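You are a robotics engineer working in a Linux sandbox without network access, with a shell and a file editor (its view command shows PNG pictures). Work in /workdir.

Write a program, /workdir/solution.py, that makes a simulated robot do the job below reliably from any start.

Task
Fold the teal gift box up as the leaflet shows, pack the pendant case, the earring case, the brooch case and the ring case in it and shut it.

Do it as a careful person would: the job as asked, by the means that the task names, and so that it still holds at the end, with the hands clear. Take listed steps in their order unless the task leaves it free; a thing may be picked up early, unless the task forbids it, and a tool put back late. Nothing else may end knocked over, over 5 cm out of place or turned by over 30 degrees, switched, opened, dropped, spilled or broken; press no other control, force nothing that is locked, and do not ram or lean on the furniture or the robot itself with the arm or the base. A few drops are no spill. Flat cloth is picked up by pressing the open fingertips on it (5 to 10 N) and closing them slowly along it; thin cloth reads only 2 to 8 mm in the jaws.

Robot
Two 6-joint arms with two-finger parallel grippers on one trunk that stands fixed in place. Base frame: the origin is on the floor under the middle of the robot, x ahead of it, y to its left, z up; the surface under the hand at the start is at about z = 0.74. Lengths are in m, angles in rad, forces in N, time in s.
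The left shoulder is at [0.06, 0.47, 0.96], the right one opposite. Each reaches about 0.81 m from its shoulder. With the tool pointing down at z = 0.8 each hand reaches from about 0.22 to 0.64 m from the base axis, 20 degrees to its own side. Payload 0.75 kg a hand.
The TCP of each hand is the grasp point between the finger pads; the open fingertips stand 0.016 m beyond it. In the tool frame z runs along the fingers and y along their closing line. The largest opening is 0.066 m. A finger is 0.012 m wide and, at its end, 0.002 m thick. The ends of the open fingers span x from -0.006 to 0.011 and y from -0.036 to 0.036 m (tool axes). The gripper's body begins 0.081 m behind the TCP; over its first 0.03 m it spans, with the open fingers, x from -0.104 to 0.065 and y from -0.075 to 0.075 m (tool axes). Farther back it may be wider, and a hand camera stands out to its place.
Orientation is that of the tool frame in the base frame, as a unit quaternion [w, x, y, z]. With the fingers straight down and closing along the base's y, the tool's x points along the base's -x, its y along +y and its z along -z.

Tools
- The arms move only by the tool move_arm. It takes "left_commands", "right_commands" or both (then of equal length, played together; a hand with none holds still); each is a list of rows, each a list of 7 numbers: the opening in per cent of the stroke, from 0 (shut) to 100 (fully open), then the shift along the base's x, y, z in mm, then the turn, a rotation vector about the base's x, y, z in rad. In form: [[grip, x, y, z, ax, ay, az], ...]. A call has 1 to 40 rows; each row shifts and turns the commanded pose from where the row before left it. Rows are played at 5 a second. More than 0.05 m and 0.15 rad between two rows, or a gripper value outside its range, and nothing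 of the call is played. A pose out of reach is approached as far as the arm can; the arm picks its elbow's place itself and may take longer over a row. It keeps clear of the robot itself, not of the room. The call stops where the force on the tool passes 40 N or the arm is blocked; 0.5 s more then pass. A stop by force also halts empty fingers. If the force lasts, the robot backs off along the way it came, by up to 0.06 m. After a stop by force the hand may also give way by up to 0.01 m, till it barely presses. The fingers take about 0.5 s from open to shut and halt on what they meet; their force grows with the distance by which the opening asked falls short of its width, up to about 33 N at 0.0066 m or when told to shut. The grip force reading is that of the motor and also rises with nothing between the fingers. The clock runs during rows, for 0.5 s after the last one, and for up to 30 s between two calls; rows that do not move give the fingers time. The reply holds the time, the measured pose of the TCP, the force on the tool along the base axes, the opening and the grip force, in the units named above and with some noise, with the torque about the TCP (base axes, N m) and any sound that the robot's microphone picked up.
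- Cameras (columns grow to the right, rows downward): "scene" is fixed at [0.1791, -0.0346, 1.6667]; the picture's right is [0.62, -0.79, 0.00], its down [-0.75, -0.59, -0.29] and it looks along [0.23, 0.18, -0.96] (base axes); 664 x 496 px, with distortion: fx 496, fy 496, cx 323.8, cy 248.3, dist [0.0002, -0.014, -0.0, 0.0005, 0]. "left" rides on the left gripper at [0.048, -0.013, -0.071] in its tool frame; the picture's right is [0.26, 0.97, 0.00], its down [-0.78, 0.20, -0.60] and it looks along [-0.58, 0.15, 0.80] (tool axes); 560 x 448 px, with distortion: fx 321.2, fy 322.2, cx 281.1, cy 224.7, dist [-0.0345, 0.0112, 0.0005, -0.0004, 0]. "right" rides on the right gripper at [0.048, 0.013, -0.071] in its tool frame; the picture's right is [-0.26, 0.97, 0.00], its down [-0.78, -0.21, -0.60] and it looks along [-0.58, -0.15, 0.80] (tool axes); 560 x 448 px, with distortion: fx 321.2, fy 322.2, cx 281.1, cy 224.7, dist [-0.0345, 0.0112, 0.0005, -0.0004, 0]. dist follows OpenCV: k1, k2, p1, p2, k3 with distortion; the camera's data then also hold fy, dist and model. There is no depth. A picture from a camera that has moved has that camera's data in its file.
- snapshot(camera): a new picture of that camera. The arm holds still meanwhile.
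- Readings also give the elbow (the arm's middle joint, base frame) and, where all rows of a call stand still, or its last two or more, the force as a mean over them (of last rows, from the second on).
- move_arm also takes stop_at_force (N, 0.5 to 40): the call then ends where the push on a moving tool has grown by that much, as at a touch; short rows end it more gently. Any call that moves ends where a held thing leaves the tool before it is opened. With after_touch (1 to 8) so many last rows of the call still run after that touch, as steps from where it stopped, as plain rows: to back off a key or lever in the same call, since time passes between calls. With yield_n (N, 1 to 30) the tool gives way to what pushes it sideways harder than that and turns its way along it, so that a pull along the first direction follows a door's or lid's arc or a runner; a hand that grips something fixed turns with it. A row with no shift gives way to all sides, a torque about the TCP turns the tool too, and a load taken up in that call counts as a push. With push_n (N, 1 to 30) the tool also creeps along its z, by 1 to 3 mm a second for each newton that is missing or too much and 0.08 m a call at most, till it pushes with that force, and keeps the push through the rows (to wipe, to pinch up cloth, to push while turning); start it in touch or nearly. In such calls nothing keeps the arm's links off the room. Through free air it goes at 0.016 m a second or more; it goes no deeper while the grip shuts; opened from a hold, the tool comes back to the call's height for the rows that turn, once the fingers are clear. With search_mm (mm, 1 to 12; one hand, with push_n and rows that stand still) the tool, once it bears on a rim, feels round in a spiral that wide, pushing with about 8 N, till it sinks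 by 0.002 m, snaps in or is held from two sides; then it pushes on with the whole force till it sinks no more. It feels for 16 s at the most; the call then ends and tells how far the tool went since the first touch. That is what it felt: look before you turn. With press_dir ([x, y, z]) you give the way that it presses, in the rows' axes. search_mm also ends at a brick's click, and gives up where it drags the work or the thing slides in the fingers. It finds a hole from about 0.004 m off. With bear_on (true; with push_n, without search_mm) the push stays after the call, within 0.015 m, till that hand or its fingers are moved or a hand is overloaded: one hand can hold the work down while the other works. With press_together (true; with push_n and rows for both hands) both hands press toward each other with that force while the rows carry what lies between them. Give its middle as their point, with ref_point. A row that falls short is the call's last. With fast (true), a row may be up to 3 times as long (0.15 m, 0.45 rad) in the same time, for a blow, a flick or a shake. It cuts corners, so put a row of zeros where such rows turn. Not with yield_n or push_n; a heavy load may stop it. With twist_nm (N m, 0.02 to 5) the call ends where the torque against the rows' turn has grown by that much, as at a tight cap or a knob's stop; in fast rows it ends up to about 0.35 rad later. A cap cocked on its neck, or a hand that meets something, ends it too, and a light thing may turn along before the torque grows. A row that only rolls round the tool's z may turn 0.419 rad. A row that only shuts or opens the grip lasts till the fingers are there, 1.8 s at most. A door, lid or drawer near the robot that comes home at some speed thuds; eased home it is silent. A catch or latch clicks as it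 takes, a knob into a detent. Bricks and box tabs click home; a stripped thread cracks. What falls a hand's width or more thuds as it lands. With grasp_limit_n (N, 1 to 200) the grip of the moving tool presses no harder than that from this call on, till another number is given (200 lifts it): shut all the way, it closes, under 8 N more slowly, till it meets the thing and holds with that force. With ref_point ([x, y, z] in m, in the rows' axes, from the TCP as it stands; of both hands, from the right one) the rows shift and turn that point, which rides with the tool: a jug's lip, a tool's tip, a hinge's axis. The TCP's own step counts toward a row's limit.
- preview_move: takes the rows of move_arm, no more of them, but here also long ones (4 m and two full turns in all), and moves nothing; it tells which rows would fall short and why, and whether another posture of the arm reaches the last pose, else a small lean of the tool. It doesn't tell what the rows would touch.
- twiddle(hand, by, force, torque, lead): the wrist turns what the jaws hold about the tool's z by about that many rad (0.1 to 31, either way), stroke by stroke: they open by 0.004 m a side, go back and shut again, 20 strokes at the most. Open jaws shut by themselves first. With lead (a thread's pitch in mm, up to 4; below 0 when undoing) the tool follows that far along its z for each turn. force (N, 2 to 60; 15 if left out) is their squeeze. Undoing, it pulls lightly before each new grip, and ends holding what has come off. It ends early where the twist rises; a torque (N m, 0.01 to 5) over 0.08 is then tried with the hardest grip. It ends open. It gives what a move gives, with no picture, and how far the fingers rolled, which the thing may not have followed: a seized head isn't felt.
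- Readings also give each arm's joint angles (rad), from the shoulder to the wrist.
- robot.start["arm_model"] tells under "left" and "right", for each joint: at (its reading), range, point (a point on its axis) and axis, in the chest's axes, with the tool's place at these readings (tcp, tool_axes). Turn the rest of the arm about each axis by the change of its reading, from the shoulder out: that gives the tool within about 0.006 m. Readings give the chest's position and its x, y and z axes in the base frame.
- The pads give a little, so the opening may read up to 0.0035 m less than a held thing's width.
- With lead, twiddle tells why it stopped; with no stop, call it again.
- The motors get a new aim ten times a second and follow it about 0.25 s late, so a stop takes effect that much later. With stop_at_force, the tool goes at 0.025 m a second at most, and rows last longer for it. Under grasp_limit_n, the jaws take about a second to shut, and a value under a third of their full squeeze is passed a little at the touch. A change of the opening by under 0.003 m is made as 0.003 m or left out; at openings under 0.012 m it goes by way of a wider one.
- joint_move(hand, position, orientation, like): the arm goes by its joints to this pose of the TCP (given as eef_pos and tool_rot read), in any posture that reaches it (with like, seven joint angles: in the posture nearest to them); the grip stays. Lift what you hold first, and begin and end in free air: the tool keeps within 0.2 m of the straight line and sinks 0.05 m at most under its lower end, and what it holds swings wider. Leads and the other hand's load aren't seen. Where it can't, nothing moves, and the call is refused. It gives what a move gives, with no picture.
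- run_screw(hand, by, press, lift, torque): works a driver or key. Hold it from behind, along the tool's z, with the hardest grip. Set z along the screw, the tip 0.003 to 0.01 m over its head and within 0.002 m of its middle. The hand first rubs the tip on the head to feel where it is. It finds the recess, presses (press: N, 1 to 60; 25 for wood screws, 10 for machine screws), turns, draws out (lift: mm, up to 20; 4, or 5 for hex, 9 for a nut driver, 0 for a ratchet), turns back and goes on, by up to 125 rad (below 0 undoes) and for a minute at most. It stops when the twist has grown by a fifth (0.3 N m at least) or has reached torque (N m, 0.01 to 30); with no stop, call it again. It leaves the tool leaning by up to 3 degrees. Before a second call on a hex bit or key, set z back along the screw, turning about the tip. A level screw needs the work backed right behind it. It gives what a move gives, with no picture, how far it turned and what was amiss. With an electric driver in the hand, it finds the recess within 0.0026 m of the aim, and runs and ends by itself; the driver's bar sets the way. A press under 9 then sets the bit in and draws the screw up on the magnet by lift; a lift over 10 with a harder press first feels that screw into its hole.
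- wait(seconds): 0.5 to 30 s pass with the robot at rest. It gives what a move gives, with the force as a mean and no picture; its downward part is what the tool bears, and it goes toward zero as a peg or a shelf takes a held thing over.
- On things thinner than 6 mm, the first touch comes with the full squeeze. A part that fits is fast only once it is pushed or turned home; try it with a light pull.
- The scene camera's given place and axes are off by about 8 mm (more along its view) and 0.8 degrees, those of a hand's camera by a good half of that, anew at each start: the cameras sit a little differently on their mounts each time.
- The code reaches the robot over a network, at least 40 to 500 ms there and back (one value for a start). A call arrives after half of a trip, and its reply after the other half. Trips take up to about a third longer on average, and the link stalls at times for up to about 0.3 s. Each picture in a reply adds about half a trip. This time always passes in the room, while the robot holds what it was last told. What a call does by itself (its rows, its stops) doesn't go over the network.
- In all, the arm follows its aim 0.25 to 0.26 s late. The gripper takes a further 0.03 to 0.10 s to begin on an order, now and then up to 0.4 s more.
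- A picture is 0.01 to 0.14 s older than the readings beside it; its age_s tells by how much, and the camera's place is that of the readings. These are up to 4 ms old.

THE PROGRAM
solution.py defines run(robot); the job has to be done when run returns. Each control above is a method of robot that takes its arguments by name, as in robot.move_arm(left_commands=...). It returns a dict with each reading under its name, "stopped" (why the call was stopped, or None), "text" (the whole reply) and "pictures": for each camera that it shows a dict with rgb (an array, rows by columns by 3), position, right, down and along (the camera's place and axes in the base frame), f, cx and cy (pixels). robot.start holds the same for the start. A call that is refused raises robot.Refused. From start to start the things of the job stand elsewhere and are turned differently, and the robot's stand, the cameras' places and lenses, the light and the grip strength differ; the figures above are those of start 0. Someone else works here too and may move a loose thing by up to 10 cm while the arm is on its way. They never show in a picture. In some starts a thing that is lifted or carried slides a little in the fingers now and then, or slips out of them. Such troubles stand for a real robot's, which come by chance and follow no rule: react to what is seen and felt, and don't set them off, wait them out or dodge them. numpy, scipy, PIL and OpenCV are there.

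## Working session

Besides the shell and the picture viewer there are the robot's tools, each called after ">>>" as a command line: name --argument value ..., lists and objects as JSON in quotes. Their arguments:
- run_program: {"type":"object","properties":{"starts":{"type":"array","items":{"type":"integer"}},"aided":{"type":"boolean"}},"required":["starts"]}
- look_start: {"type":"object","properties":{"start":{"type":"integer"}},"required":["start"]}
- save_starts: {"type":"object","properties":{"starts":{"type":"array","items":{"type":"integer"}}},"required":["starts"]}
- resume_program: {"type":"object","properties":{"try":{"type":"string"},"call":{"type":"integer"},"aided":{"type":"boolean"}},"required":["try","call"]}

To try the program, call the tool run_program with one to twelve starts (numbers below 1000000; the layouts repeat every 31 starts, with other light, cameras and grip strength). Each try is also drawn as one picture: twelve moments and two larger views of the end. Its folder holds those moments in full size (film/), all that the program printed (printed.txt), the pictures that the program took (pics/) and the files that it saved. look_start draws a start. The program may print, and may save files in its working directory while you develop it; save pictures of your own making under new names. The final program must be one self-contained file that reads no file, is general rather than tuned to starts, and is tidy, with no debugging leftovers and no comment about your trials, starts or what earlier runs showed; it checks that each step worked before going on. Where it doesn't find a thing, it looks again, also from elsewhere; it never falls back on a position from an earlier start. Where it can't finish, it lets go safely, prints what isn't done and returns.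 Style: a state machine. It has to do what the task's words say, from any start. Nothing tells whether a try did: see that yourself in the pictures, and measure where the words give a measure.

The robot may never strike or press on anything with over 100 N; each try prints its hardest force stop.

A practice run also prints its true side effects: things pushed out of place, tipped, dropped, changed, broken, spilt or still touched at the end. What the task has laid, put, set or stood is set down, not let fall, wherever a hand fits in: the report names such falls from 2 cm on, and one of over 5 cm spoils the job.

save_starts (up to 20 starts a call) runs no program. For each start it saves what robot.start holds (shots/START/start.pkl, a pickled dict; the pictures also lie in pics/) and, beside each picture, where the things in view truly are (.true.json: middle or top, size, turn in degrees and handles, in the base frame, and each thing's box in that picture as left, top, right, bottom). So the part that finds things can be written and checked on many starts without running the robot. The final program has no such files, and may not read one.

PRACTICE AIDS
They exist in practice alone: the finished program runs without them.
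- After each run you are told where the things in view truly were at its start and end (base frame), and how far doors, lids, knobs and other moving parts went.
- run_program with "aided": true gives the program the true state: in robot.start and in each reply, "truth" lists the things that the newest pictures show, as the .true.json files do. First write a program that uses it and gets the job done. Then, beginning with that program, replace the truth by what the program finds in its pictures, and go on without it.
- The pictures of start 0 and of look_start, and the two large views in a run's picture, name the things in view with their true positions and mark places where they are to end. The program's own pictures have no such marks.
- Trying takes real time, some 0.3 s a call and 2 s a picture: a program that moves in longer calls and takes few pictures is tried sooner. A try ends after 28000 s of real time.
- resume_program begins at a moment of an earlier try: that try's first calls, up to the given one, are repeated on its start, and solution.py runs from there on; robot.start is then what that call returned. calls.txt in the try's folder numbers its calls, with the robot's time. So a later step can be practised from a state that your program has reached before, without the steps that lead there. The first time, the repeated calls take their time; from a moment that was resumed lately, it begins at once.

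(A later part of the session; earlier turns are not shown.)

```bash
cd /workdir; cat src/d_plan.py
```

```text
# ---------------------------------------------------------------- room for the hands and the box

class Hull:
    """A convex piece of the hand as half-spaces, with points along its edges."""

    def __init__(self, corners):
        hull = ConvexHull(corners)
        planes = np.unique(hull.equations.round(6), axis=0)
        self.normals, self.offsets = planes[:, :3], -planes[:, 3]
        on = abs(corners @ self.normals.T - self.offsets) < 1e-5
        self.points = np.concatenate([
            np.linspace(corners[i], corners[j], int(np.linalg.norm(corners[i] - corners[j]) / (2 * MM)) + 2)
            for i, j in combinations(hull.vertices, 2) if (on[i] & on[j]).sum() >= 2])

    def distance(self, points):
        return (points @ self.normals.T - self.offsets).max(axis=-1)


FINGERS = {s: Hull(finger_hull(s, 0.0)) for s in (1, -1)}
PALM_HULLS = [Hull(part) for part in PALM]
# The hand as balls (x, y, z, radius); those of the fingers move apart with them.
PALM_BALLS = np.array([(0, y, -92, 40) for y in (-50, 0, 50)] + [(0, 0, z, 42) for z in (-140, -190)]
                      + [(-78, 0, -107, 40), (46, 0, -82, 32)]) * MM
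FINGER_BALLS = np.array([(4, 2, 6, 11), (2, 7, -14, 18), (0, 14, -45, 27)]) * MM
BODY_X, BODY_Z = 0.188, 0.855              # the robot's own platform reaches this far and this high
SIDES = ("left", "right")
OTHER = {"left": "right", "right": "left"}


def finger_points(finger, opening):
    return FINGERS[finger].points + finger * opening / 2 * EY


def hand_balls(pose, opening):
    balls = np.concatenate([PALM_BALLS] + [(FINGER_BALLS + (0, opening / 2, 0, 0)) * (1, s, 1, 1) for s in (1, -1)])
    return np.c_[carry(pose, balls[:, :3]), balls[:, 3]]


def balls_apart(a, b):
    """The least gap between two sets of balls; b may be a stack of such sets."""
    gaps = cdist(a[:, :3], b.reshape(-1, 4)[:, :3]) - a[:, 3:] - b.reshape(-1, 4)[:, 3]
    return gaps.min(axis=0).reshape(b.shape[:-1]).min(axis=-1)


def hand_corners(pose, opening):
    return carry(pose, np.concatenate(PALM + [finger_hull(s, opening)[:8] for s in (1, -1)]))


def card_points(angles, panels=PANELS):
    """Points all over these panels, in the box frame."""
    frames = panel_frames(np.eye(4), angles)
    return np.concatenate([np.empty((0, 3))] + [carry(frames[s.panel], s.cloud) for s in SOLIDS if s.panel in panels])


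def clearance(pose, opening, for_palm, for_fingers):
    """The least gap from a hand's palm to one set of points on the card and from its fingers to another."""
    palm, fingers = (carry(inverse(pose), points) for points in (for_palm, for_fingers))
    palm, fingers = palm[palm[:, 2] < -0.05], fingers[(abs(fingers) < 0.08).all(axis=1)]
    gaps = [hull.distance(palm) for hull in PALM_HULLS]
    gaps += [hull.distance(fingers - s * opening / 2 * EY) for s, hull in FINGERS.items()]
    return np.concatenate(gaps).min(initial=0.02) - CARD / 2


class Room:
    """Which of the table is bare, and how high the things on the rest of it may be."""

    CELL, CORNER, SHAPE = 5 * MM, np.array([0.0, -0.7]), (190, 300)
    TALL, BESIDE, LOW = 0.13, 0.05, 0.022
    NEAR_EDGE, FAR = 0.27, 0.6

    def __init__(self):
        self.cells = np.c_[np.indices(self.SHAPE).reshape(2, -1).T * self.CELL + self.CORNER,
                           np.full(np.prod(self.SHAPE), TABLE_Z)]
        self.bare = np.zeros(len(self.cells), bool)
        self.tray = None
        self.heights = self.distances = None

    def see(self, belief, picture):
        pose = belief.camera(picture)
        pixels, depth = picture.pixels(pose, self.cells)
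        seen = (depth > 0.05) & picture.inside(pixels) & ~picture.at(belief.hidden_by_robot(picture, pose, 6), pixels)
        colour = np.log(picture.at(picture.rgb, pixels) + 4)
        tint = colour[:, ::2] - colour[:, 1:2]
        near_card = cKDTree(carry(belief.box(), card_points(belief.angles()))[:, :2]).query(
            self.cells[:, :2], distance_upper_bound=0.04)[0]
        wood = seen & (near_card > 0.01) & (near_card < 0.04) & (tint[:, 0] - tint[:, 1] > 0.3)
        if wood.sum() > 50:
            table = np.linalg.norm(tint - np.median(tint[wood], axis=0), axis=1) < 0.2
            self.bare[seen] = (table | picture.at(picture.is_teal, pixels))[seen]
        self.bare |= near_card < 8 * MM
        self.measure()

    def measure(self):
        taken = ~self.bare & (self.cells[:, 0] > self.NEAR_EDGE)
        taken = cv2.morphologyEx(taken.reshape(self.SHAPE).astype(np.uint8), cv2.MORPH_OPEN, np.ones((4, 4), np.uint8))
        heights = taken * np.where(self.cells[:, 0] > self.FAR, self.TALL, self.BESIDE).reshape(self.SHAPE)
        if self.tray is not None:
            low = np.linalg.norm(self.cells[:, :2] - self.tray, axis=1) < 0.17
            heights = np.where(low.reshape(self.SHAPE), taken * self.LOW, heights)
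        self.heights = cv2.dilate(heights, np.ones((5, 5), np.uint8))
        self.distances = cv2.distanceTransform(1 - taken, cv2.DIST_L2, 5) * self.CELL

    def at(self, grid, points):
        index = np.round((points[..., :2] - self.CORNER) / self.CELL).astype(int)
        return grid[np.clip(index[..., 0], 0, self.SHAPE[0] - 1), np.clip(index[..., 1], 0, self.SHAPE[1] - 1)]

    def hand_fits(self, corners):
        """Whether a hand with these corners (or each of many) is clear of the things around and of the robot."""
        height = self.at(self.heights, corners)
        return (((corners[..., 2] > TABLE_Z + height + 0.01) | (height == 0))
                & ((corners[..., 0] > BODY_X) | (corners[..., 2] > BODY_Z))).all(axis=-1)


def spread_over(frames, points):
    """Points of the box frame, for each of many places of the box."""
    return points @ np.swapaxes(frames[:, :3, :3], 1, 2) + frames[:, None, :3, 3]


# ---------------------------------------------------------------- choosing a stroke, an arm and a place
# Strokes are given in the box frame, so that they follow the box when it is seen to have moved.

class Stroke:
    """One way to do a step: make(angles) gives its keys for the creases as they are."""

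    def __init__(self, make, angles, cost=0.0):
        self.make, self.cost = make, cost
        keys = make(angles)
        self.keys = [keys[i] for i in np.unique(np.linspace(0, len(keys) - 1, 7).round().astype(int))]
        self.poses = np.array([key.pose for key in self.keys])
        self.corners = np.concatenate([hand_corners(key.pose, key.opening) for key in self.keys])
        self.balls = np.concatenate([hand_balls(key.pose, key.opening) for key in self.keys])

    def is_clear(self, touched):
        """Whether the hand keeps off the table and the card; the fingers may touch the named panels."""
        rest = [name for name in PANELS if name not in touched]
        return all(hand_corners(key.pose, 0.0)[:8 * len(PALM), 2].min() > 0.015
                   and clearance(key.pose, key.opening, card_points(key.angles), card_points(key.angles, rest)) > 2 * MM
                   for key in self.keys)

    def ease(self, rig, side, boxes):
        """How well an arm can play the stroke with the box in each of these frames; -inf where it cannot."""
        chain = rig.hands[side].chain
        q = chain.joints(boxes[:, None] @ self.poses) - rig.belief[side][:6]
        room = chain.room(q).min(axis=1)
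        able = (room > 0.08) & (abs(np.diff(q, axis=1)).max(axis=(1, 2), initial=0) < 1.5)
        able[able] = rig.room.hand_fits(spread_over(boxes[able], self.corners))
        return np.where(able, np.minimum(room, 0.4) - self.cost, -np.inf)


def pressing(spot, lean, heading, spin, angles):
    """The key at which the shut fingers stand on a spot of the box frame."""
    rot = turn(heading * EZ) @ turn(lean * EY) @ turn(spin * EZ) @ DOWN
    low = min(np.r_[finger_hull(1, 0)[:4], finger_hull(-1, 0)[:4]], key=lambda point: rot[2] @ point) if lean else TIP
    return [Key(frame(rot, spot - rot @ low), 0.0, angles=angles)]


def holds_on(spots, stages):
    """Ways to press on one of these spots that keep clear of the card in all these stages of folding."""
    points = np.concatenate([card_points(angles) for angles in stages])
    points = points[points[:, 2] > min(spot[2] for _, spot in spots) + 3 * MM]
    tilts = [(0, 0)] + list(product((20, 40), range(0, 360, 30)))
    holds = [Stroke(partial(pressing, spot, lean * DEG, heading * DEG, spin * DEG), stages[0], lean / 300 + cost)
             for (cost, spot), (lean, heading), spin in product(spots, tilts, (0, 90, 180, 270))]
    return [hold for hold in holds if hold.corners[:8 * len(PALM), 2].min() > 0.015
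            and clearance(hold.poses[0], 0.0, points, points) > 4 * MM]


Plan = namedtuple("Plan", "side stroke hold way")


class Places:
    """The places to which the box can be slid without touching anything, and the way to each."""

    STEP = np.array([0.015, 0.015, 10 * DEG])

    def __init__(self, rig, may_turn):
        now = rig.belief["place"]
        counts = [np.arange(np.ceil((low - at) / step), (high - at) / step)
                  for low, high, at, step in zip((0.27, -0.05), (0.56, 0.42), now, self.STEP)]
        counts = [np.union1d(steps, [0]) for steps in counts] + [np.arange(-19, 20) if may_turn else [0]]
        cells = np.stack(np.meshgrid(*counts, indexing="ij"), axis=-1)
        self.places, here = now + cells * self.STEP, (cells == 0).all(axis=-1)
        points = card_points(rig.belief.angles())
        rim = np.concatenate([np.linspace(a, b, int(np.linalg.norm(b - a) / 0.015) + 1, endpoint=False)
                              for hull in [points[ConvexHull(points[:, :2]).vertices]]
                              for a, b in zip(hull, np.roll(hull, -1, axis=0))])
        rim = spread_over(placed(self.places.reshape(-1, 3)), rim)
        space = np.minimum(rig.room.at(rig.room.distances, rim), rim[..., 0] - BODY_X).min(axis=1).reshape(here.shape)
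        free = space >= min(0.012, space[here][0])
        self.steps = np.where(here, 0.0, np.inf)
        for step in range(1, here.size):
            reached = binary_dilation(np.isfinite(self.steps), np.ones((3, 3, 3))) & free & np.isinf(self.steps)
            if not reached.any():
                break
            self.steps[reached] = step
        self.cells = np.argwhere(np.isfinite(self.steps))
        self.boxes = placed(self.places[tuple(self.cells.T)])
        self.costs = 0.03 * self.steps[tuple(self.cells.T)]

    def way(self, index):
        cell, home, way = self.cells[index], np.argwhere(self.steps == 0)[0], []
        while self.steps[tuple(cell)] > 0:
            way.insert(0, self.places[tuple(cell)])
            nearer = self.cells[(abs(self.cells - cell).max(axis=1) == 1)
                                & (self.steps[tuple(self.cells.T)] < self.steps[tuple(cell)])]
            aim = cell + (home - cell) / self.steps[tuple(cell)]
            cell = min(nearer, key=lambda near: np.linalg.norm(near - aim))
        return way


def best_plan(rig, strokes, holds, boxes, costs):
    """(score, index of the place, side, stroke, hold) of the best way, with the box in one of these frames."""
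    best = (-np.inf, 0, None, None, None)
    fit = holds and np.array([balls_apart(stroke.balls, np.array([hold.balls for hold in holds])) > 0.012
                              for stroke in strokes])
    for side in SIDES:
        ease = np.array([stroke.ease(rig, side, boxes) for stroke in strokes]) - costs
        places = np.argsort(-ease.max(axis=0))[:1500]
        places = places[np.isfinite(ease.max(axis=0)[places])]
        ease, chosen = ease[:, places], None
        if holds and len(places):
            holding = np.array([hold.ease(rig, OTHER[side], boxes[places]) for hold in holds])
            chosen = [np.where(row[:, None], holding, -np.inf) for row in fit]
            ease = 0.6 * ease + 0.4 * np.array([table.max(axis=0) for table in chosen])
        if len(places) and ease.max() > best[0]:
            i, j = np.unravel_index(ease.argmax(), ease.shape)
            best = ease.max(), places[j], side, strokes[i], holds[chosen[i][:, j].argmax()] if holds else None
    return best


def plan(rig, strokes, touched, spots=(), may_move=True, may_turn=False, holds=None):
    """The best stroke and hold, with the way along which the box is to be slid first if that is worth it."""
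    strokes = [stroke for stroke in strokes if stroke.is_clear(touched)]
    holds = holds or (holds_on(spots, [key.angles for key in strokes[0].keys]) if strokes and spots else [])
    if not strokes or (spots and not holds):
        return None
    score, _, *best = best_plan(rig, strokes, holds, rig.belief.box()[None], 0.0)
    if may_move and score < 0.05:
        places = Places(rig, may_turn)
        better, index, *there = best_plan(rig, strokes, holds, places.boxes, places.costs)
        if better > score + 0.06:
            return Plan(*there, places.way(index))
    return Plan(*best, []) if np.isfinite(score) else None
```

```bash
cd /workdir; cat src/e_strokes.py src/f_acts.py
```

```text
# ---------------------------------------------------------------- strokes
# A fold frame is a crease's own: x out along the unfolded panel, y toward its inner face, z along the hinge.
# A hand in it leans outward by `lean` and along the hinge by `pitch`; `flip` turns it half round.

LENGTH = {"side": 40.1 * MM, "wing": 32.2 * MM, "flap": 31.5 * MM, "inner": 39.4 * MM, "front": 41.6 * MM,
          "lid": 124.8 * MM}
ROLL = ("front", "top", "inner")
COVER = ("back", "lid", "flap")
SQUARE = np.pi / 2
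FORK = 0.03                                # the opening at which one finger works alone
OUTER, INNER = 1, -1


def length_of(crease):
    return LENGTH[crease.split()[-1]]


def fold_frame(crease, angles):
    panel = PANELS[crease]
    own = frame(np.c_[np.cross(EZ, panel.axis), EZ, panel.axis], panel.pivot)
    return panel_frames(np.eye(4), angles)[panel.parent] @ own


def radial(angle):
    return np.array([np.cos(angle), np.sin(angle), 0.0])


def edge_at(length, angle, u):
    """Where the back of a panel ends, in its fold frame."""
    return length * radial(angle) + CARD / 2 * radial(angle - SQUARE) + u * EZ


def fork(point, opening, finger, lean, pitch, flip):
    """A pose that closes across the hinge, with the outer or the inner fingertip at a point."""
    across = np.array([np.cos(lean), -np.sin(lean), 0])
    along = -np.cos(pitch) * np.array([np.sin(lean), np.cos(lean), 0]) - np.sin(pitch) * EZ
    pose = tool_pose(point, along, flip * across, TIP + flip * finger * opening / 2 * EY)
    return shifted(pose, 5 * MM * abs(pose[1, 0]) * EY)


def behind(hinge, angle, length, overlap, u, opening, finger, lean, pitch, flip):
    """A pose in which one finger touches the back of a panel, reaching this far over its edge."""
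    way = max(angle, SQUARE)
    point = hinge + edge_at(length, angle, u) - overlap * radial(way)
    pose = fork((point[0], max(point[1], 0.0), point[2]), opening, finger, lean, pitch, flip)
    spots, out = carry(pose, finger_points(flip * finger, opening)) - hinge, radial(way - SQUARE)
    past_edge = (length - spots @ radial(angle)) / max(out @ radial(angle), 1e-6)
    past_back = (spots @ radial(angle + SQUARE) + CARD / 2) / max(-out @ radial(angle + SQUARE), 1e-6)
    return shifted(pose, np.minimum(past_edge, past_back).max() * out)


def coming_to(keys, aside, height=0.025):
    """The keys, after two more that come down beside the first and then close in on it."""
    first = keys[0]._replace(pose=shifted(keys[0].pose, aside), push=NO_PUSH)
    return [first._replace(pose=shifted(first.pose, -height * first.pose[:3, 2])), first] + keys


def lift_keys(crease, u, pitch, flip, angles, end=50 * DEG, force=20.0):
    """One finger stands on the blank, the other takes a flat panel by its edge; tilting the hand raises the edge."""
    length, base = length_of(crease), fold_frame(crease, angles)
    stand = np.array([-min(0.02, STROKE - length - 5 * MM), CARD / 2, u])

    def key(angle, spare=0.0, height=0.0, push=0.0):
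        reach = edge_at(length, angle, u) + 0.5 * MM * radial(angle + SQUARE) - stand
        width = min(np.linalg.norm(reach) + spare, STROKE)
        pose = fork(stand + height * EY, width, INNER, -np.arctan2(reach[1], reach[0]), pitch, flip)
        return Key(base @ pose, width, -push * EZ, {**angles, crease: angle})

    return ([key(0, 4.5 * MM, 30 * MM), key(0, 4.5 * MM, 6 * MM), key(0, 4.5 * MM), key(0, 4.5 * MM, push=force),
             key(0, push=force)] + [key(angle, push=force) for angle in np.linspace(0, end, 7)[1:]]
            + [key(end, STROKE, push=0.7 * force), key(end, STROKE), key(end, STROKE, 30 * MM)])


def last_hinge(creases, angles):
    """The hinge of the last of some panels in a row and its angle, in the fold frame of the first."""
    hinge = (inverse(fold_frame(creases[0], angles)) @ fold_frame(creases[-1], angles))[:3, 3] * (1, 1, 0)
    return hinge, sum(angles[name] for name in creases)


def sweep_keys(creases, end, u, lean, pitch, flip, angles):
    """The outer finger gets behind the raised edge of a row of panels and carries the first round to the end angle."""
    length, start, base, keys = length_of(creases[-1]), angles[creases[0]], fold_frame(creases[0], angles), []
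    for turned in np.linspace(0, end - start, int((end - start) / (11 * DEG)) + 2):
        load = min(1, turned / (15 * DEG))
        state = {**angles, creases[0]: start + turned, **{name: angles[name] + 7 * DEG * load for name in creases[1:]}}
        hinge, angle = last_hinge(creases, state)
        pose = behind(hinge, angle, length, 0.27 * length, u, FORK, OUTER, lean, pitch, flip)
        keys.append(Key(base @ pose, FORK, base[:3, :3] @ radial(max(angle, 50 * DEG) + SQUARE) * 5 * load, state))
    return coming_to(keys, 8 * MM * base[:3, 0])


def ear_keys(ear, pitch, flip, angles, end=160 * DEG):
    """The fingers take an ear by its faces from above, and turn it about its hinge."""
    base = fold_frame(ear, angles)
    up = np.sign(base[2, 2]) * EZ
    height = carry(inverse(base), PANELS[PANELS[ear].parent].pivot) * EZ + 23 * MM * up

    def key(angle, over=0.0):
        along = -np.cos(pitch) * up - np.sin(pitch) * radial(angle)
        pose = tool_pose(0.032 * radial(angle) + height + over * up, along, flip * radial(angle + SQUARE))
        return Key(base @ pose, 0.026, angles={**angles, ear: angle})

    return [key(angles[ear], 0.035)] + [key(angle) for angle in np.linspace(angles[ear], end, 13)]


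def roll_keys(u, lean, pitch, flip, angles):
    """The inner finger stands the front up, carries its top over and folds the inner wall down to the outer finger."""
    base, keys = fold_frame("front", angles), []
    start = np.array([angles[name] for name in ROLL])
    raised = np.maximum((SQUARE, *(start[1:] + 4 * DEG)), start)
    over = np.array([SQUARE, SQUARE, max(start[2], 12 * DEG)])
    down = np.full(3, SQUARE)
    for a, b, forces, reaches in ((start, raised, (0, 4), (27, 27)), (raised, over, (6, 8), (27, 27)),
                                  (over, down, (10, 10), (27, 27))):
        for share in np.linspace(0, 1, 4 if a is start else 8)[bool(keys):]:
            state = {**angles, **dict(zip(ROLL, a + share * (b - a)))}
            (hinge, angle), tilt = last_hinge(ROLL, state), lean * (1 - share * (b is down))
            force, reach = (low + share * (high - low) for low, high in (forces, np.multiply(reaches, MM)))
            width = (CARD / 2 - (hinge + edge_at(reach, angle, 0))[0]) / np.cos(tilt)
            width = width if b is down else 0.04
            push = force * radial(np.clip(angle, 110 * DEG, 180 * DEG) + SQUARE)
            pose = behind(hinge, angle, LENGTH["inner"], LENGTH["inner"] - reach, u, width, INNER, tilt, pitch, flip)
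            keys.append(Key(base @ pose, width, base[:3, :3] @ push, state))
    return coming_to(keys, 12 * MM * base[:3, 0])


def wall_keys(wall, u, pitch, flip, angles):
    """The fingers come down over a standing wall, to take it by its faces."""
    base, angle = fold_frame(wall, angles), angles[wall]
    middle = 3.4 * MM * (wall == "front") * radial(angle + SQUARE) + u * EZ
    return [Key(base @ fork(middle + (length_of(wall) + over) * radial(angle), 0.0, OUTER, SQUARE - angle, pitch, flip),
                FORK, angles=angles) for over in (0.02, -0.02)]


def choices(make, angles, **options):
    """A stroke for each combination of these options, each given as {value: cost}."""
    return [Stroke(partial(make, *(value for value, _ in combination)), angles, sum(cost for _, cost in combination))
            for combination in product(*(option.items() for option in options.values()))]


def degrees(*values, best=0, cost=0.003):
    return {value * DEG: abs(value - best) * cost for value in values}


def millimetres(*values, best=0, cost=0.001):
    return {value * MM: abs(value - best) * cost for value in values}


FLIPS = {1: 0.0, -1: 0.0}


def back_keys(wing, along, lean, share, flip, angles, end=91 * DEG):
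    """The fingers take a standing wing by its faces, and raise the lid and the back wall by it."""
    spot = PANELS[wing].pivot * (1, 0, 1) + along * EY + 14 * MM * np.cross(EZ, PANELS[wing].axis)

    def key(angle, over=0.0):
        state = {**angles, "back": angle}
        face = panel_frames(np.eye(4), state)[wing]
        rot = turn((lean + share * (angle - angles["back"])) * EX) @ turn(8 * DEG * PANELS[wing].axis)
        return Key(tool_pose(carry(face, spot) + over * rot @ EZ, rot @ -EZ, flip * rot @ EX), 0.026, angles=state)

    return [key(angles["back"], 0.04)] + [key(angle) for angle in np.linspace(angles["back"], end, 10)]


def lid_keys(u, lean, pitch, flip, angles, end=66 * DEG):
    """The inner finger gets behind the lid and carries it over, till the outer one stands behind the back wall."""
    base, keys = fold_frame("back", angles), []
    width = (54 * MM * np.sin(end) + 0.5 * MM) / np.cos(lean)
    stages = np.r_[np.linspace((angles["back"], angles["lid"], 0.035), (SQUARE, 5 * DEG, 0.04), 6),
                   np.linspace((SQUARE, 15 * DEG, 0.055), (SQUARE, 35 * DEG, 0.071), 3),
                   np.linspace((SQUARE, 50 * DEG, 0.071), (SQUARE, end, 0.071), 3)]
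    for back, lid, overlap in stages:
        state = {**angles, "back": back, "lid": lid}
        pose = behind(*last_hinge(COVER[:2], state), LENGTH["lid"], overlap, u, width, INNER, lean, pitch, flip)
        push = radial(back + lid + SQUARE) * 0.25 / (LENGTH["lid"] - overlap)
        keys.append(Key(base @ pose, width, base[:3, :3] @ push, state))
    return coming_to(keys, 0.022 * EY)


def lowered(key, lid, force):
    """The last of the lid's keys, tipped about its outer fingertip till the lid is at this angle."""
    tips = carry(key.pose, [TIP + s * key.opening / 2 * EY for s in (1, -1)])
    pivot = tips[tips[:, 1].argmax()]
    return Key(swing(pivot, (lid - key.angles["lid"]) * EX) @ key.pose, key.opening, force, {**key.angles, "lid": lid})


def tuck_keys(stages, u, lean, pitch, flip, angles):
    """The shut fingers, from the front, carry the flap through these angles of back wall, lid and flap."""
    base, keys = fold_frame("back", angles), []
    for stage in stages:
        state = {**angles, **dict(zip(COVER, stage))}
        hinge, angle = last_hinge(COVER, state)
        pose = behind(hinge, angle, LENGTH["flap"], 0.011, u, 0.0, OUTER, -lean, pitch, flip)
        force = np.interp(state["flap"], (angles["flap"], 105 * DEG), (1, 7))
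        keys.append(Key(base @ pose, 0.0, base[:3, :3] @ radial(angle + SQUARE) * force, state))
    return keys


def rim_key(u, lean, pitch, flip, angles):
    """The shut fingers stand on the top of the front wall, leaning away from the box."""
    base = fold_frame("back", angles)
    spot = carry(inverse(base), (0, -63.5 * MM, 45.5 * MM)) + u * EZ
    return Key(base @ fork(spot, 0.0, OUTER, -lean, pitch, flip), 0.0, angles=angles)


# ---------------------------------------------------------------- looking at the box

SIGHT = {"left": unit([-0.72, 0.15, 0.68]), "right": unit([-0.72, -0.15, 0.68])}    # clear of the fingers, tool axes
LENS = np.array([0.048, 0.0, -0.071])


def view_poses(rig, side, target, distances, leans=(0, 25, 45)):
    """(pose, joints) from which this hand's camera sees a point, with room all round the hand."""
    chain, found = rig.hands[side].chain, []
    card = carry(rig.belief.box(), card_points(rig.belief.angles()))
    home = np.arctan2(*(chain.shoulder - target)[1::-1])
    for distance, lean, veer, spin in product(distances, leans, (0, -60, 60), range(0, 360, 60)):
        if lean or not veer:
            rot = (turn((home + veer * DEG) * EZ) @ turn(lean * DEG * EY) @ turn(spin * DEG * EZ) @ turn(40 * DEG * EY)
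                   @ DOWN)
            pose = frame(rot, target - rot @ (LENS + distance * SIGHT[side]))
            q = chain.joints(pose)
            corners = hand_corners(pose, STROKE)
            if (chain.room(q) > 0.15 and corners[:, 2].min() > TABLE_Z + 0.06 and rig.room.hand_fits(corners - 0.02 * EX)
                    and clearance(pose, STROKE, card, card) > 0.015):
                found.append((pose, q))
    return found


def parking(side):
    sign = 1 if side == "left" else -1
    return frame(turn(-sign * 0.3 * EZ) @ DOWN, (0.32, sign * 0.42, TABLE_Z + 0.17))


def park(rig, *sides):
    tracks = {side: rig.route(side, parking(side)) for side in sides if gap(rig.aim(side), parking(side))[0] > 0.01}
    if tracks:
        rig.play(tracks)


def make_way(rig, side, *poses):
    """Park the other hand if it is near any of these poses or the way there."""
    other, path = OTHER[side], [rig.aim(side), *poses]
    spots = [between(a, b, share) for a, b in zip(path, path[1:]) for share in (0.33, 0.67, 1)]
    swept = np.concatenate([hand_balls(shifted(spot, z * EZ), STROKE) for spot in spots for z in (0, 0.08)])
    if balls_apart(swept, hand_balls(rig.aim(other), STROKE)) < 0.04:
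        park(rig, other)


def look(rig, camera, creases=()):
    """Take a picture and bring the box's estimate up to date. Returns the edge counts, or None if it is not seen."""
    belief, picture = rig.belief, rig.picture(camera)
    counts = belief.try_fit(picture)
    for reach in ((0.025, 15 * DEG), (0.125, 45 * DEG)):
        if counts is None:
            mean, cov = belief.mean.copy(), belief.cov.copy()
            belief.search([picture], reach, creases)
            counts = belief.try_fit(picture)
            if counts is None:
                belief.mean, belief.cov = mean, cov
    rig.latest = picture
    return counts


def survey(rig, side, count):
    """Look at the blank from postures as unlike as can be, which shows the arm's own errors."""
    views = view_poses(rig, side, rig.belief.box()[:3, 3], (0.22, 0.30))
    taken = [rig.hands[side].q]
    chosen = []
    for _ in range(min(count, len(views))):
        pose, q = max(views, key=lambda view: min(np.linalg.norm((view[1] - q) * (2, 2, 2, 1, 1.5, 0.6)) for q in taken))
        taken.append(q)
        chosen.append((pose, q))
    while chosen:
        pose, _ = chosen.pop(int(np.argmin([abs(q - rig.hands[side].q).max() for _, q in chosen])))
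        make_way(rig, side, pose)
        rig.travel(side, pose, STROKE, height=0.11)
        look(rig, side)
        yield


# ---------------------------------------------------------------- folding

def set_after(angle):
    """The angle that a crease springs back to after it was bent this far."""
    return max(0.0, 0.6 * (angle - 14 * DEG))


def on_box(rig, keys):
    box = rig.belief.box()
    return [Key(box @ key.pose, key.opening, box[:3, :3] @ key.push) for key in keys]


def follow(rig, side, keys, speed=0.05, **options):
    return rig.move(side, *on_box(rig, keys), speed=speed, **options)


def reach_for(rig, side, key):
    """Bring a hand to the first key of a stroke, and take a look from there."""
    pose = rig.belief.box() @ key.pose
    rig.travel(side, pose, key.opening)
    look(rig, side)


def press(rig, side, hold, force):
    """Put the shut fingers on the blank and bear down on it."""
    pose = rig.belief.box() @ hold.poses[0]
    make_way(rig, side, pose)
    rig.travel(side, shifted(pose, 10 * MM * EZ), 0.0, approach=-0.03 * EZ)
    rig.move(side, pose, Key(pose, 0.0, -force * EZ), speed=0.03)
    rig.belief.loosen("place", [3 * MM, 3 * MM, 0.01])


def unpress(rig, side):
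    rig.move(side, rig.aim(side), shifted(rig.aim(side), 0.06 * EZ))
    rig.belief.loosen("place", [2 * MM, 2 * MM, 0.01])


def standing_walls(angles):
    walls = [name for name in ("left side", "right side") if 60 * DEG < angles[name] < 110 * DEG]
    return walls + ["front"] if angles["inner"] > 75 * DEG else walls


def haul(rig, way):
    """Slide the box through these places: by a standing wall if it has one, else under the pressing fingers."""
    belief = rig.belief
    while way:
        angles, boxes = belief.angles(), placed([belief["place"], *way])
        walls = standing_walls(angles)
        grips = [grip for wall in walls
                 for grip in choices(partial(wall_keys, wall), angles, u=millimetres(0, -30, 30),
                                     pitch=degrees(0, -25, 25, -45, 45), flip=FLIPS) if grip.is_clear([wall, *ROLL])]
        grips = grips or holds_on([(0.0, np.array([0, y, CARD])) for y in (0, -0.045, 0.045)], [angles])
        options = []
        for grip, side in product(grips, SIDES):
            ease, chain = grip.ease(rig, side, boxes), rig.hands[side].chain
            steady = np.r_[True, abs(np.diff(chain.joints(boxes @ grip.poses[-1]), axis=0)).max(axis=1) < 1]
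            span = np.cumprod(np.isfinite(ease) & steady).sum()
            options.append((span, ease[:span].min(initial=1), side, grip))
        span, _, side, grip = max(options, key=lambda option: option[:2])
        if span < 2:
            raise Trouble("no hand can slide the box")
        make_way(rig, side, *(boxes[:span] @ grip.poses[-1]))
        if walls:
            reach_for(rig, side, grip.keys[0])
            keys = grip.make(belief.angles())
            follow(rig, side, keys)
            rig.grip(side, 0.0, grasp_limit_n=15)
            rig.move(side, *[shifted(box @ keys[-1].pose, MM * EZ) for box in boxes[1:span]], speed=0.06)
            rig.grip(side, FORK, grasp_limit_n=200)
            belief.guess("place", way[span - 2], [4 * MM, 4 * MM, 0.04])
            follow(rig, side, keys[:1], 0.1)
        else:
            press(rig, side, grip, 6.0)
            rig.move(side, *[Key(box @ grip.poses[0], 0.0, -6 * EZ) for box in boxes[1:span]], speed=0.05)
            belief.guess("place", way[span - 2], [8 * MM, 8 * MM, 0.06])
            unpress(rig, side)
        look(rig, side)
        way = way[span - 1:]
```

```bash
cd /workdir; cat ex.py dev.py dry.py tv.py mk.sh L LL e21.py
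```

```text
def bp(rig, x, y, z): return carry(rig.belief.box(), np.array([x, y, z]) * MM)
def bv(rig, *v): return rig.belief.box()[:3, :3] @ np.array(v, float)
def tot(r): return '%d/%d' % tuple(np.sum(list(r.values()), 0)) if r else 'FAIL'
def shot(rig, cam, tag):
    p = rig.picture(cam); cv2.imwrite('s_%s.png' % tag, p.rgb[..., ::-1].clip(0, 255).astype(np.uint8)); return p
def sync(rig):
    for k in SHORT:
        t = rig.robot.truth.get('teal gift box ' + k)
        if t: rig.belief.guess(MINE.get(k, k), t['now'] * DEG, 3 * DEG)
def bstate(rig):
    B = rig.belief
    return 'box %.0f %.0f y%.1f ' % tuple(B['place'] * (1000, 1000, 1 / DEG)) + ' '.join('%s %.0f~%.0f' % (v, B.angle(MINE.get(k, k)) / DEG, B.spread(MINE.get(k, k))[0] / DEG) for k, v in SHORT.items() if abs(B.angle(MINE.get(k, k))) > 2 * DEG)
_look = look
def look(rig, camera, *a, **k):
    r = _look(rig, camera, *a, **k); overlay(rig, rig.latest, 'o%03d' % rig.robot.n)
    say('%3d  look' % rig.robot.n, camera[0], tot(r), bstate(rig), '|', tstate(rig)); return r
def begin(rig):
    B = rig.belief; R = rig.robot
    P = {c: rig.picture(c, R.start) for c in R.start['pictures']}
    pl, sc = find_blank(B, P.values()); B.guess('place', pl, [0.02, 0.02, 0.06])
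    say([B.fit_tips(P[h]) for h in ('left', 'right')], [tot(B.try_fit(P[c])) for c in ('left', 'scene', 'right')])
    for s in ('left', 'right'): rig.anchor(s)
    for s in ('right', 'left'):
        for _ in survey(rig, s, 5): pass
def both(rig, P, keys, speed, N=20, **o):
    t = rig.track(P.side, on_box(rig, keys), speed); hs = OTHER[P.side]; h = rig.hands[hs]
    return rig.play({P.side: t, hs: [(h.goal, 0.0, -N * EZ - 0.6 * r[2] * (1, 1, 0)) for r in t]}, **o)
def seeroom(rig):
    park(rig, 'left', 'right'); look(rig, 'scene'); rig.room.tray = np.array(rig.robot.truth['order tray']['centre'][:2]); rig.room.see(rig.belief, rig.latest)
def arrange(rig, strokes, touched, spots=(), **k):
    t = time.process_time()
    P = plan(rig, strokes, touched, spots, may_turn=bool(standing_walls(rig.belief.angles())), **k)
    say('plan %.1fs' % (time.process_time() - t), P and (P.side, [float(np.round(a, 3)) for a in P.stroke.make.args[-4:] if not isinstance(a, str)], P.hold and P.hold.poses[0][:3, 3] * 1000, len(P.way), P.way and P.way[-1] * (1000, 1000, 1 / DEG)))
    haul(rig, P.way); return P
def spots_at(xs, ys): return [(0.0, np.array([x, y, 3]) * MM) for x in xs for y in ys]
def lift1(rig, c, us=(0, -35, 35), F=12):
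    B = rig.belief; A = B.angles()
    P = arrange(rig, choices(partial(lift_keys, c), A, u=millimetres(*us, best=us[0]), pitch=degrees(0, -15, 15, -30, 30, cost=0.01), flip=FLIPS), [n for n in PANELS if abs(A.get(n, 0)) < 5 * DEG])
    K = P.stroke.make(B.angles()); s = P.side
    make_way(rig, s, B.box() @ K[0].pose); reach_for(rig, s, K[0])
    follow(rig, s, K[1:5], 0.025)
    rig.grip(s, 0.0, grasp_limit_n=F); st(rig, s, 'shut')
    follow(rig, s, [k._replace(opening=0.0) for k in K[5:11]], 0.025); st(rig, s, 'up')
    rig.hands[s].opening = rig.hands[s].width
    follow(rig, s, K[11:], 0.04, grasp_limit_n=200)
    B.loosen("place", [6 * MM, 6 * MM, 0.03]); B.guess(c, set_after(50 * DEG), 8 * DEG); look(rig, s, [c])
def sweep(rig, cs, spots, end=172 * DEG, us=(0, -30, 30), touched=(), N=15):
    B = rig.belief; A = B.angles(); c = cs[0]
    P = arrange(rig, choices(partial(sweep_keys, cs, end), A, u=millimetres(*us, best=us[0]), lean=degrees(22, 32, best=28), pitch=degrees(0, -15, 15, -30, 30, cost=0.006), flip=FLIPS), [*cs, *touched], spots)
    s = P.side; press(rig, OTHER[s], P.hold, N); st(rig, OTHER[s], 'hold')
    reach_for(rig, s, P.stroke.keys[0]); sync(rig); K = P.stroke.make(B.angles()); n = len(K)
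    follow(rig, s, K[1:2]); rig.settle(s); st(rig, s, 'down')
    for part in (K[2:6], K[6:n - 3], K[n - 3:]):
        both(rig, P, part, 0.04, N); st(rig, s, 'to %.0f' % (part[-1].angles[c] / DEG))
    back = [k._replace(push=NO_PUSH) for k in K[:1:-1] if k.angles[c] > set_after(end) - 20 * DEG]
    both(rig, P, back, 0.08, N); st(rig, s, 'back')
    rig.move(s, shifted(rig.aim(s), 0.05 * EZ)); B.guess(c, set_after(end), 8 * DEG); B.loosen('place', [2 * MM, 2 * MM, 0.01]); sync(rig); look(rig, s, [c]); sync(rig)
    unpress(rig, OTHER[s])
def fold_ear(rig, c, spots, F=12):
    B = rig.belief; A = B.angles()
    P = arrange(rig, choices(partial(ear_keys, c), A, pitch=degrees(0, -15, 15), flip=FLIPS), [c, PANELS[c].parent], spots)
    s = P.side; press(rig, OTHER[s], P.hold, 10)
    reach_for(rig, s, P.stroke.keys[0]); K = P.stroke.make(B.angles())
    follow(rig, s, K[:2]); rig.grip(s, 0.0, grasp_limit_n=F); st(rig, s, 'pinch')
    for part in (K[2:6], K[6:11], K[11:]):
        follow(rig, s, [k._replace(opening=0.0) for k in part], 0.06); st(rig, s, 'to %.0f' % (part[-1].angles[c] / DEG))
    back = [k._replace(opening=0.0) for k in K[::-1] if k.angles[c] > 80 * DEG]
    follow(rig, s, back, 0.08); rig.grip(s, 0.02, grasp_limit_n=200); st(rig, s, 'back')
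    rig.move(s, shifted(rig.aim(s), 0.04 * EZ)); B.guess(c, 80 * DEG, 8 * DEG); B.loosen(PANELS[c].parent, 3 * DEG); B.loosen('place', [3 * MM, 3 * MM, 0.02]); sync(rig); look(rig, s, [c]); sync(rig)
    unpress(rig, OTHER[s])
RN = ('fr', 'top', 'in', 'Ls', 'Rs', 'LF', 'RF')
def roll(rig, N=18):
    B = rig.belief; A = B.angles()
    P = arrange(rig, choices(roll_keys, A, u=millimetres(0), lean=degrees(15, 25, 35, best=30), pitch=degrees(0, -15, 15, cost=0.008), flip=FLIPS), ROLL, spots_at((0, -25, 25), (48,)))
    s = P.side; press(rig, OTHER[s], P.hold, N)
    reach_for(rig, s, P.stroke.keys[0]); sync(rig); K = P.stroke.make(B.angles()); n = len(K)
    for part in (K[1:6], K[6:9], K[9:11], K[11:13], K[13:15], K[15:17], K[17:19], K[19:]):
        both(rig, P, part, 0.04, N); st(rig, s, 'to %s' % [round(part[-1].angles[c] / DEG) for c in ROLL], names=RN)
    rig.grip(s, 0.0); st(rig, s, 'pinch', names=RN); shot(rig, s, 'pinch')
    rig.move(s, Key(rig.aim(s), 0.0)); rig.grip(s, 0.03); st(rig, s, 'open', names=RN)
    rig.move(s, shifted(rig.aim(s), 0.08 * EZ)); B.loosen('place', [3 * MM, 3 * MM, 0.02]); sync(rig); look(rig, s)
    unpress(rig, OTHER[s])
LN = ('bk', 'lid', 'Lw', 'Rw', 'flap', 'LB', 'RB', 'fr', 'top')
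TOP = lambda xs: [(0.0, np.array([x, -63, 44]) * MM) for x in xs]
DRY = lambda: os.getcwd() == '/tmp/dry'
def raise_back(rig):
    B = rig.belief; A = B.angles()
    S = choices(back_keys, A, wing={'left wing': 0, 'right wing': 0}, along=millimetres(155, 170, best=170), lean=degrees(0, 15), share={0.3: 0.05, 0.5: 0}, flip=FLIPS)
    P = arrange(rig, S, ['left wing', 'right wing'], TOP((0, -60, 60)))
    s = P.side; N = 22; press(rig, OTHER[s], P.hold, N)
    reach_for(rig, s, P.stroke.keys[0]); K = P.stroke.make(B.angles())
    follow(rig, s, K[:2]); rig.grip(s, 0.0, grasp_limit_n=8); st(rig, s, 'pinch', names=LN)
    follow(rig, s, [k._replace(opening=0.0) for k in K[2:]], 0.06); st(rig, s, 'up', names=LN)
    follow(rig, s, [k._replace(opening=0.0) for k in K[::-1] if k.angles['back'] > 35 * DEG], 0.08); rig.grip(s, 0.026, grasp_limit_n=200); st(rig, s, 'back', names=LN)
    rig.move(s, rig.aim(s) @ frame(None, (0, 0, -0.04))); B.guess('back', 36 * DEG, 0.1); sync(rig); look(rig, s)
    unpress(rig, OTHER[s]); park(rig, 'left', 'right'); look(rig, 'scene'); sync(rig)
def close(rig):
    B = rig.belief; A = B.angles()
    S = choices(lid_keys, A, u=millimetres(0), lean=degrees(32, best=32), pitch=degrees(0, -15, 15, -30, 30, cost=0.006), flip=FLIPS)
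    def tuck(*a): return [rim_key(*a)] + tuck_keys(np.array([(90, 67, 50), (90, 71, 108)]) * DEG, *a)
    T = choices(tuck, A, u=millimetres(0), lean=degrees(38, 46, best=40), pitch=degrees(0, -15, 15, -30, 30, cost=0.006), flip=FLIPS)
    P = arrange(rig, S, ['lid', 'flap', 'back'], holds=T); s = P.side; o = OTHER[s]; say(P.hold.make.args)
    press(rig, o, P.hold, 22); st(rig, o, 'hold', names=LN)
    K = P.stroke.make(B.angles()); rig.travel(s, B.box() @ K[0].pose, K[0].opening, height=0.17)
    follow(rig, s, K[1:8], 0.05); st(rig, s, 'to 5', names=LN)
    follow(rig, s, K[8:-2], 0.05); st(rig, s, 'to 50', names=LN)
    H = P.hold.poses[0]
    rig.move(o, rig.aim(o)); follow(rig, o, [Key(shifted(H, np.array(v) * MM), 0.0) for v in ((0, -8, 8), (0, -40, 35))]); st(rig, s, 'left', names=LN)
    follow(rig, s, K[-2:], 0.04); st(rig, s, 'to 66', names=LN); checkpoint(rig, 'k70', (s, P.stroke.make.args, P.hold.make.args))
    tuck_in(rig, s, P.stroke.make.args, P.hold.make.args)
def tuck_in(rig, s, la, ta):
    B = rig.belief; o = OTHER[s]; f0 = B.angle('flap')
    last = lid_keys(*la, B.angles())[-1]; box0 = B.box()
    B.guess('back', 90.5 * DEG, 1 * DEG); B.guess('lid', 66 * DEG, 4 * DEG); B.loosen('flap', 3 * DEG); B.loosen('place', [4 * MM, 4 * MM, 0.02]); B.guess('left back ear', SQUARE, 0.02); B.guess('right back ear', SQUARE, 0.02)
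    look(rig, o, ['lid', 'flap'])
    c0 = np.array(rig.robot.truth['teal gift box']['centre'][:2])
    A = B.angles(); bk, l0, f0 = (A[n] / DEG for n in COVER)
    stop = TIP + la[-1] * rig.hands[s].opening / 2 * EY
    def tk(l, f): return tuck_keys(np.array([(bk, l, f)]) * DEG, *ta, A)[0]
    def lk(l, down, back):
        k = lowered(last, (l + 66 - l0) * DEG, np.array([0, -back, -down])); return Key(box0 @ k.pose, k.opening, box0[:3, :3] @ k.push)
    def go(k, l, down): rig.move_both({o: on_box(rig, [k]), s: [lk(l, down, 1.0 * k.push[1])]}, 0.025)
    K = tk(l0, f0); n = B.box()[:3, :3].T @ (B.frames()['flap'][:3, :3] @ -EZ)
    follow(rig, o, [Key(shifted(K.pose, 0.012 * n + (0, -0.02, 0)), 0.0), Key(shifted(K.pose, 0.006 * n), 0.0)], 0.06); rig.settle(o); st(rig, o, 'near', names=LN); st(rig, s, 'stop', at=stop, names=LN)
    def rel():
        T = rig.robot.truth; a = {n: T['teal gift box ' + k]['now'] * DEG for n, k in zip(COVER, ('back wall', 'lid', 'lid flap'))}
        bx = placed(B['place'] + np.r_[np.array(T['teal gift box']['centre'][:2]) - c0, 0]); F = panel_frames(bx, {**A, **a})['flap']
        p = carry(inverse(F) @ rig.pose(o), TIP); return 'r %.1f n %.1f' % (p[1] * 1000 - 230.1, 1.5 - p[2] * 1000)
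    for (l, f), off in zip(np.linspace((l0, f0), (l0 + 3, 118), 8), (0, 0, 1, 1, 1, 1, 1, 1)):
        K = tk(l, f); go(K, l0 - 1.5 * off, 4 * (1 - off)); st(rig, o, 'tuck %.0f %.0f ' % (l, f) + rel(), names=LN)
    st(rig, s, 'stop', at=stop, names=LN)
    z0 = carry(K.pose, TIP)[2]
    for z in (64, 60, 56, 52, 48):
        K2 = K._replace(pose=shifted(K.pose, (0, (z * MM - z0) * 0.15, z * MM - z0)), push=K.push - 1.5 * EZ); go(K2, l0 + (z0 / MM - z) * 0.4 - 2, 0); st(rig, o, 'down %d ' % z + rel(), names=LN)
    K = K2
    go(K, 80, 6); st(rig, o, 'down 80 ' + rel(), names=LN); st(rig, s, 'stop', at=stop, names=LN)
    go(Key(shifted(K.pose, np.array([0, -14, 3]) * MM), 0.0), 81, 8); st(rig, o, 'off', names=LN)
    follow(rig, o, [Key(shifted(K.pose, np.array([0, -50, 35]) * MM), 0.0)]); st(rig, s, 'left', names=LN); shot(rig, o, 'in')
    for l, f in ((88, 12), (93, 15), (93, 20)):
        rig.move(s, lk(l, f, 3), speed=0.02); st(rig, s, 'stop %d' % l, at=stop, names=LN)
    checkpoint(rig, 'shut', (s, la, ta))
    rig.move(s, rig.aim(s), shifted(rig.aim(s), bv(rig, 0, 0.003, 0.008)), speed=0.02); st(rig, s, 'up', names=LN)
    rig.move(s, shifted(rig.aim(s), bv(rig, 0, 0.01, 0.05))); st(rig, s, 'up', names=LN)
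    for i in range(3):
        rig.read(rig.robot.wait(seconds=20)); shot(rig, o, 'end'); st(rig, s, 'later', names=LN)


# ======================================================= dev harness
import pickle, os, time
np.set_printoptions(precision=1, suppress=True, linewidth=220)
def say(*a):
    open('log.txt', 'a').write(' '.join(str(x) for x in a) + '\n')
SHORT = {'left side': 'Ls', 'right side': 'Rs', 'left front ear': 'LF', 'right front ear': 'RF', 'left back ear': 'LB', 'right back ear': 'RB',
         'front wall': 'fr', 'wall top': 'top', 'inner wall': 'in', 'back wall': 'bk', 'lid': 'lid', 'left lid wing': 'Lw', 'right lid wing': 'Rw', 'lid flap': 'flap'}
MINE = {'front wall': 'front', 'wall top': 'top', 'inner wall': 'inner', 'back wall': 'back', 'lid flap': 'flap', 'left lid wing': 'left wing', 'right lid wing': 'right wing'}
class Recorder:
    def __init__(s, robot):
        s.r = robot; s.start = robot.start; s.Refused = robot.Refused; s.n = 0; s.calls = []; s.truth = {}; s.fresh = set(); s.note(robot.start); s.last = robot.start
    def note(s, r):
        if r.get('truth'):
            t = r['truth']; t = t['things'] if isinstance(t, dict) else t
            s.fresh = {x['name'] for x in t}
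            for x in t: s.truth[x['name']] = x
    def __getattr__(s, name):
        f = getattr(s.r, name)
        def call(**kw):
            s.n += 1
            r = f(**kw); s.note(r)
            if 'clock' in r: s.last = r
            ex = [l for l in r['text'].split('\n') if not l.startswith(('stops so far', 'clock', 'left_', 'right_', 'chest', 'left joints', 'right joints'))]
            if name != 'snapshot' and (r.get('stopped') or ex): say('   !', s.n, name, r.get('stopped') or '', ex)
            s.calls.append((s.n, name, kw, {k: v for k, v in r.items() if k not in ('pictures', 'text')}))
            return r
        return call
def tstate(rig, names=None):
    R = rig.robot; o = []
    b = R.truth.get('teal gift box')
    if b: o.append('box %.0f %.0f %.0f y%.0f t%s%s' % (*np.array(b['centre']) * 1000, b['yaw'], b['tilt'], '' if 'teal gift box' in R.fresh else '?'))
    for k, v in SHORT.items():
        t = R.truth.get('teal gift box ' + k)
        if t and (abs(t['now']) > 0.4 if names is None else v in names): o.append('%s %.0f%s' % (v, t['now'], '' if 'teal gift box ' + k in R.fresh else '?'))
    return ' '.join(o)
def st(rig, side, tag='', at=None, names=None):
    h = rig.hands[side]; inv = inverse(rig.belief.box()); at = TIP if at is None else at
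    p = carry(inv @ rig.pose(side), at) * 1000; a = carry(inv @ rig.aim(side), at) * 1000
    say('%3d %s %s tip' % (rig.robot.n, tag, side[0]), p, 'miss', p - a, 'F', inv[:3, :3] @ h.force, 'w %.1f' % (h.width * 1000), 'g', rig.robot.last[side + '_gripper_force'], '|', tstate(rig, names))
def overlay(rig, p, name, scale=1):
    B = rig.belief
    im = np.ascontiguousarray(p.rgb[..., ::-1].clip(0, 255).astype(np.uint8)); im = cv2.resize(im, None, fx=scale, fy=scale, interpolation=cv2.INTER_CUBIC)
    px, ac, _, _ = B.box_edges(p, B.hidden_by_robot(p, B.camera(p), 7))
    if len(px):
        off, ok = p.falling_edges(p.teal, px, ac, np.full(len(px), 2.5), 4)
        for u, o, k in zip(px, off, ok): cv2.circle(im, tuple(np.round(((u + 0.5) * scale - 0.5) * 16).astype(int)), 12, (0, 255, 255) if k and abs(o) < 1.3 else (0, 0, 255), -1, shift=4)
    cv2.imwrite(name + '.png', im)
def checkpoint(rig, name, extra=None):
    B = rig.belief
    pickle.dump(dict(n=rig.robot.n, mean=B.mean, cov=B.cov, hands={s: {k: v for k, v in vars(h).items() if k != 'chain'} for s, h in rig.hands.items()}, truth=rig.robot.truth, room=vars(rig.room), extra=extra), open('ck_%s.pkl' % name, 'wb'))
    say('== checkpoint', name, 'call', rig.robot.n)
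def restore(rig, path):
    c = pickle.load(open(path, 'rb')); rig.robot.n = c['n']; rig.belief.mean, rig.belief.cov = c['mean'], c['cov']
    for s, h in rig.hands.items(): vars(h).update(c['hands'][s])
    rig.robot.truth = {**c['truth'], **rig.robot.truth}
    vars(rig.room).update(c.get('room', {}))
    return c['extra']
def run(robot):
    import traceback
    rig = Rig(Recorder(robot))
    try: test(rig)
    except Exception: say(traceback.format_exc()); print(traceback.format_exc()[-600:])
    pickle.dump(rig.robot.calls, open('calls.pkl', 'wb'))
# dry run of solution.py: the arms follow perfectly, pictures teach nothing
import sys, os, lib, numpy as np, pickle
i = int(sys.argv[1]) if len(sys.argv) > 1 else 14
S = lib.start(i); TR = lib.truth(i)
G = {}; exec(compile(open('/workdir/solution.py').read(), 'solution.py', 'exec'), G)
os.makedirs('/tmp/dry', exist_ok=True); os.chdir('/tmp/dry'); open('log.txt', 'w')
RIG = []
class Robot:
    Refused = RuntimeError; start = S; rows = 0
    def reply(s, **k):
        r = dict(S); r.update(stopped=None, text='clock', clock=0)
        if not RIG: return r
        for side, h in RIG[-1].hands.items():
            q = h.goal if h.goal is not None else h.q; P = h.chain.pose(q); x, y, z, w = G['Rotation'].from_matrix(P[:3, :3]).as_quat()
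            r[side + '_eef_pos'] = P[:3, 3]; r[side + '_tool_rot'] = [w, x, y, z]; r[side + '_joint angles'] = np.insert(q, 2, 0); r[side + '_gripper_width'] = max(h.opening, 0.003)
        return r
    def move_arm(s, **k):
        for c in ('left_commands', 'right_commands'):
            for row in k.get(c, []):
                if np.linalg.norm(row[1:4]) > 50 or np.linalg.norm(row[4:]) > 0.15 or not np.isfinite(row).all(): raise RuntimeError('row too long %s' % row)
        s.rows += max(len(k.get(c, [])) for c in ('left_commands', 'right_commands')); return s.reply()
    def __getattr__(s, n): return lambda **k: s.reply()
init = G['Rig'].__init__
def init2(s, r): init(s, r); RIG.append(s)
G['Rig'].__init__ = init2
def look(rig, camera, *a, **k): rig.latest = rig.picture(camera); return {'floor': (100, 100)}
G['_look'] = look; G['overlay'] = lambda *a, **k: None
G['sync'] = lambda rig: None
r = Robot(); G['run'](r); print(open('log.txt').read()[-int(sys.argv[2]) if len(sys.argv) > 2 else -1500:]); print('rows', r.rows)
import pickle, time, json, glob
for f in sorted(glob.glob('/workdir/src/[a-z]_*.py')): exec(compile(open(f).read(),f,'exec'))
np.set_printoptions(precision=2,suppress=True,linewidth=200)
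def readq(B,r):
    J={}
    for h in ('left','right'):
        w,x,y,z=r[h+'_tool_rot']; J[h]=B.chains[h].joints(frame(Rotation.from_quat([x,y,z,w]).as_matrix(),r[h+'_eef_pos']))
    return J,{h:r[h+'_gripper_width'] for h in J}
class Fake:
    def __init__(s,i=0):
        import lib; s.start=lib.start(i)
def fakerig(x,y,yaw):
    rig=Rig(Fake()); rig.belief.guess('place',(x,y,yaw*DEG),0.001); return rig

def roomrig(i, **ang):
    import lib
    rig=Rig(Fake(i)); T=lib.truth(i); B=rig.belief
    P={c:rig.picture(c,rig.robot.start) for c in ('scene','left','right')}
    pl,sc=find_blank(B,P.values()); B.guess('place',pl,[0.02,0.02,0.06]); B.try_fit(P['scene'])
    rig.room.tray=np.mean([v['centre'][:2] for k,v in T.items() if k.endswith('case')] or [(0.42,-0.2)],axis=0)
    for c in ('left','right','scene'): rig.room.see(B,P[c])
    B.mean[:B.part['left camera'][0]]=0
    for k,v in ang.items(): B.guess(k.replace('_',' '),v*DEG,0.01)
    return rig
def spots_at(xs, ys): return [(0.0, np.array([x, y, 3]) * MM) for x in xs for y in ys]
def show(P): return P and (P.side, [float(np.round(a, 3)) for a in P.stroke.make.args[-4:] if not isinstance(a, str)], P.hold and P.hold.poses[0][:3, 3] * 1000, len(P.way), P.way and P.way[-1] * (1000, 1000, 1 / DEG))
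#!/bin/bash
cd /workdir; cat src/[a-z]_*.py dev.py "$@" > solution.py; python3 -m py_compile solution.py
#!/bin/bash
d=$(ls -d /workdir/runs/*/ | tail -1); echo $d; cat $d/log.txt | sed 's/ look \(.\) \([0-9/FAIL]*\) box \([^ ]* [^ ]* [^ ]*\).*|/ look \1 \2 \3 |/' | cut -c1-${1:-200}
#!/bin/bash
d=$(ls -d /workdir/runs/*/ | tail -1); cut -c1-330 $d/log.txt | sed 's/Ls [0-9][^|]*bk \([0-9]*~\)/bk \1/; s/Ls [0-9?]* Rs [0-9?]* LF [0-9?]* RF [0-9?]* //; s/LB [0-9?]* RB [0-9?]* fr [0-9?]* top [0-9?]* //; s/Lw [0-9?~]* Rw [0-9?~]* //g; s/ w 0.0 g [0-9.]*//'
def test(rig):
    tuck_in(rig, *restore(rig, '/workdir/runs/049_start14/ck_k70.pkl'))
```

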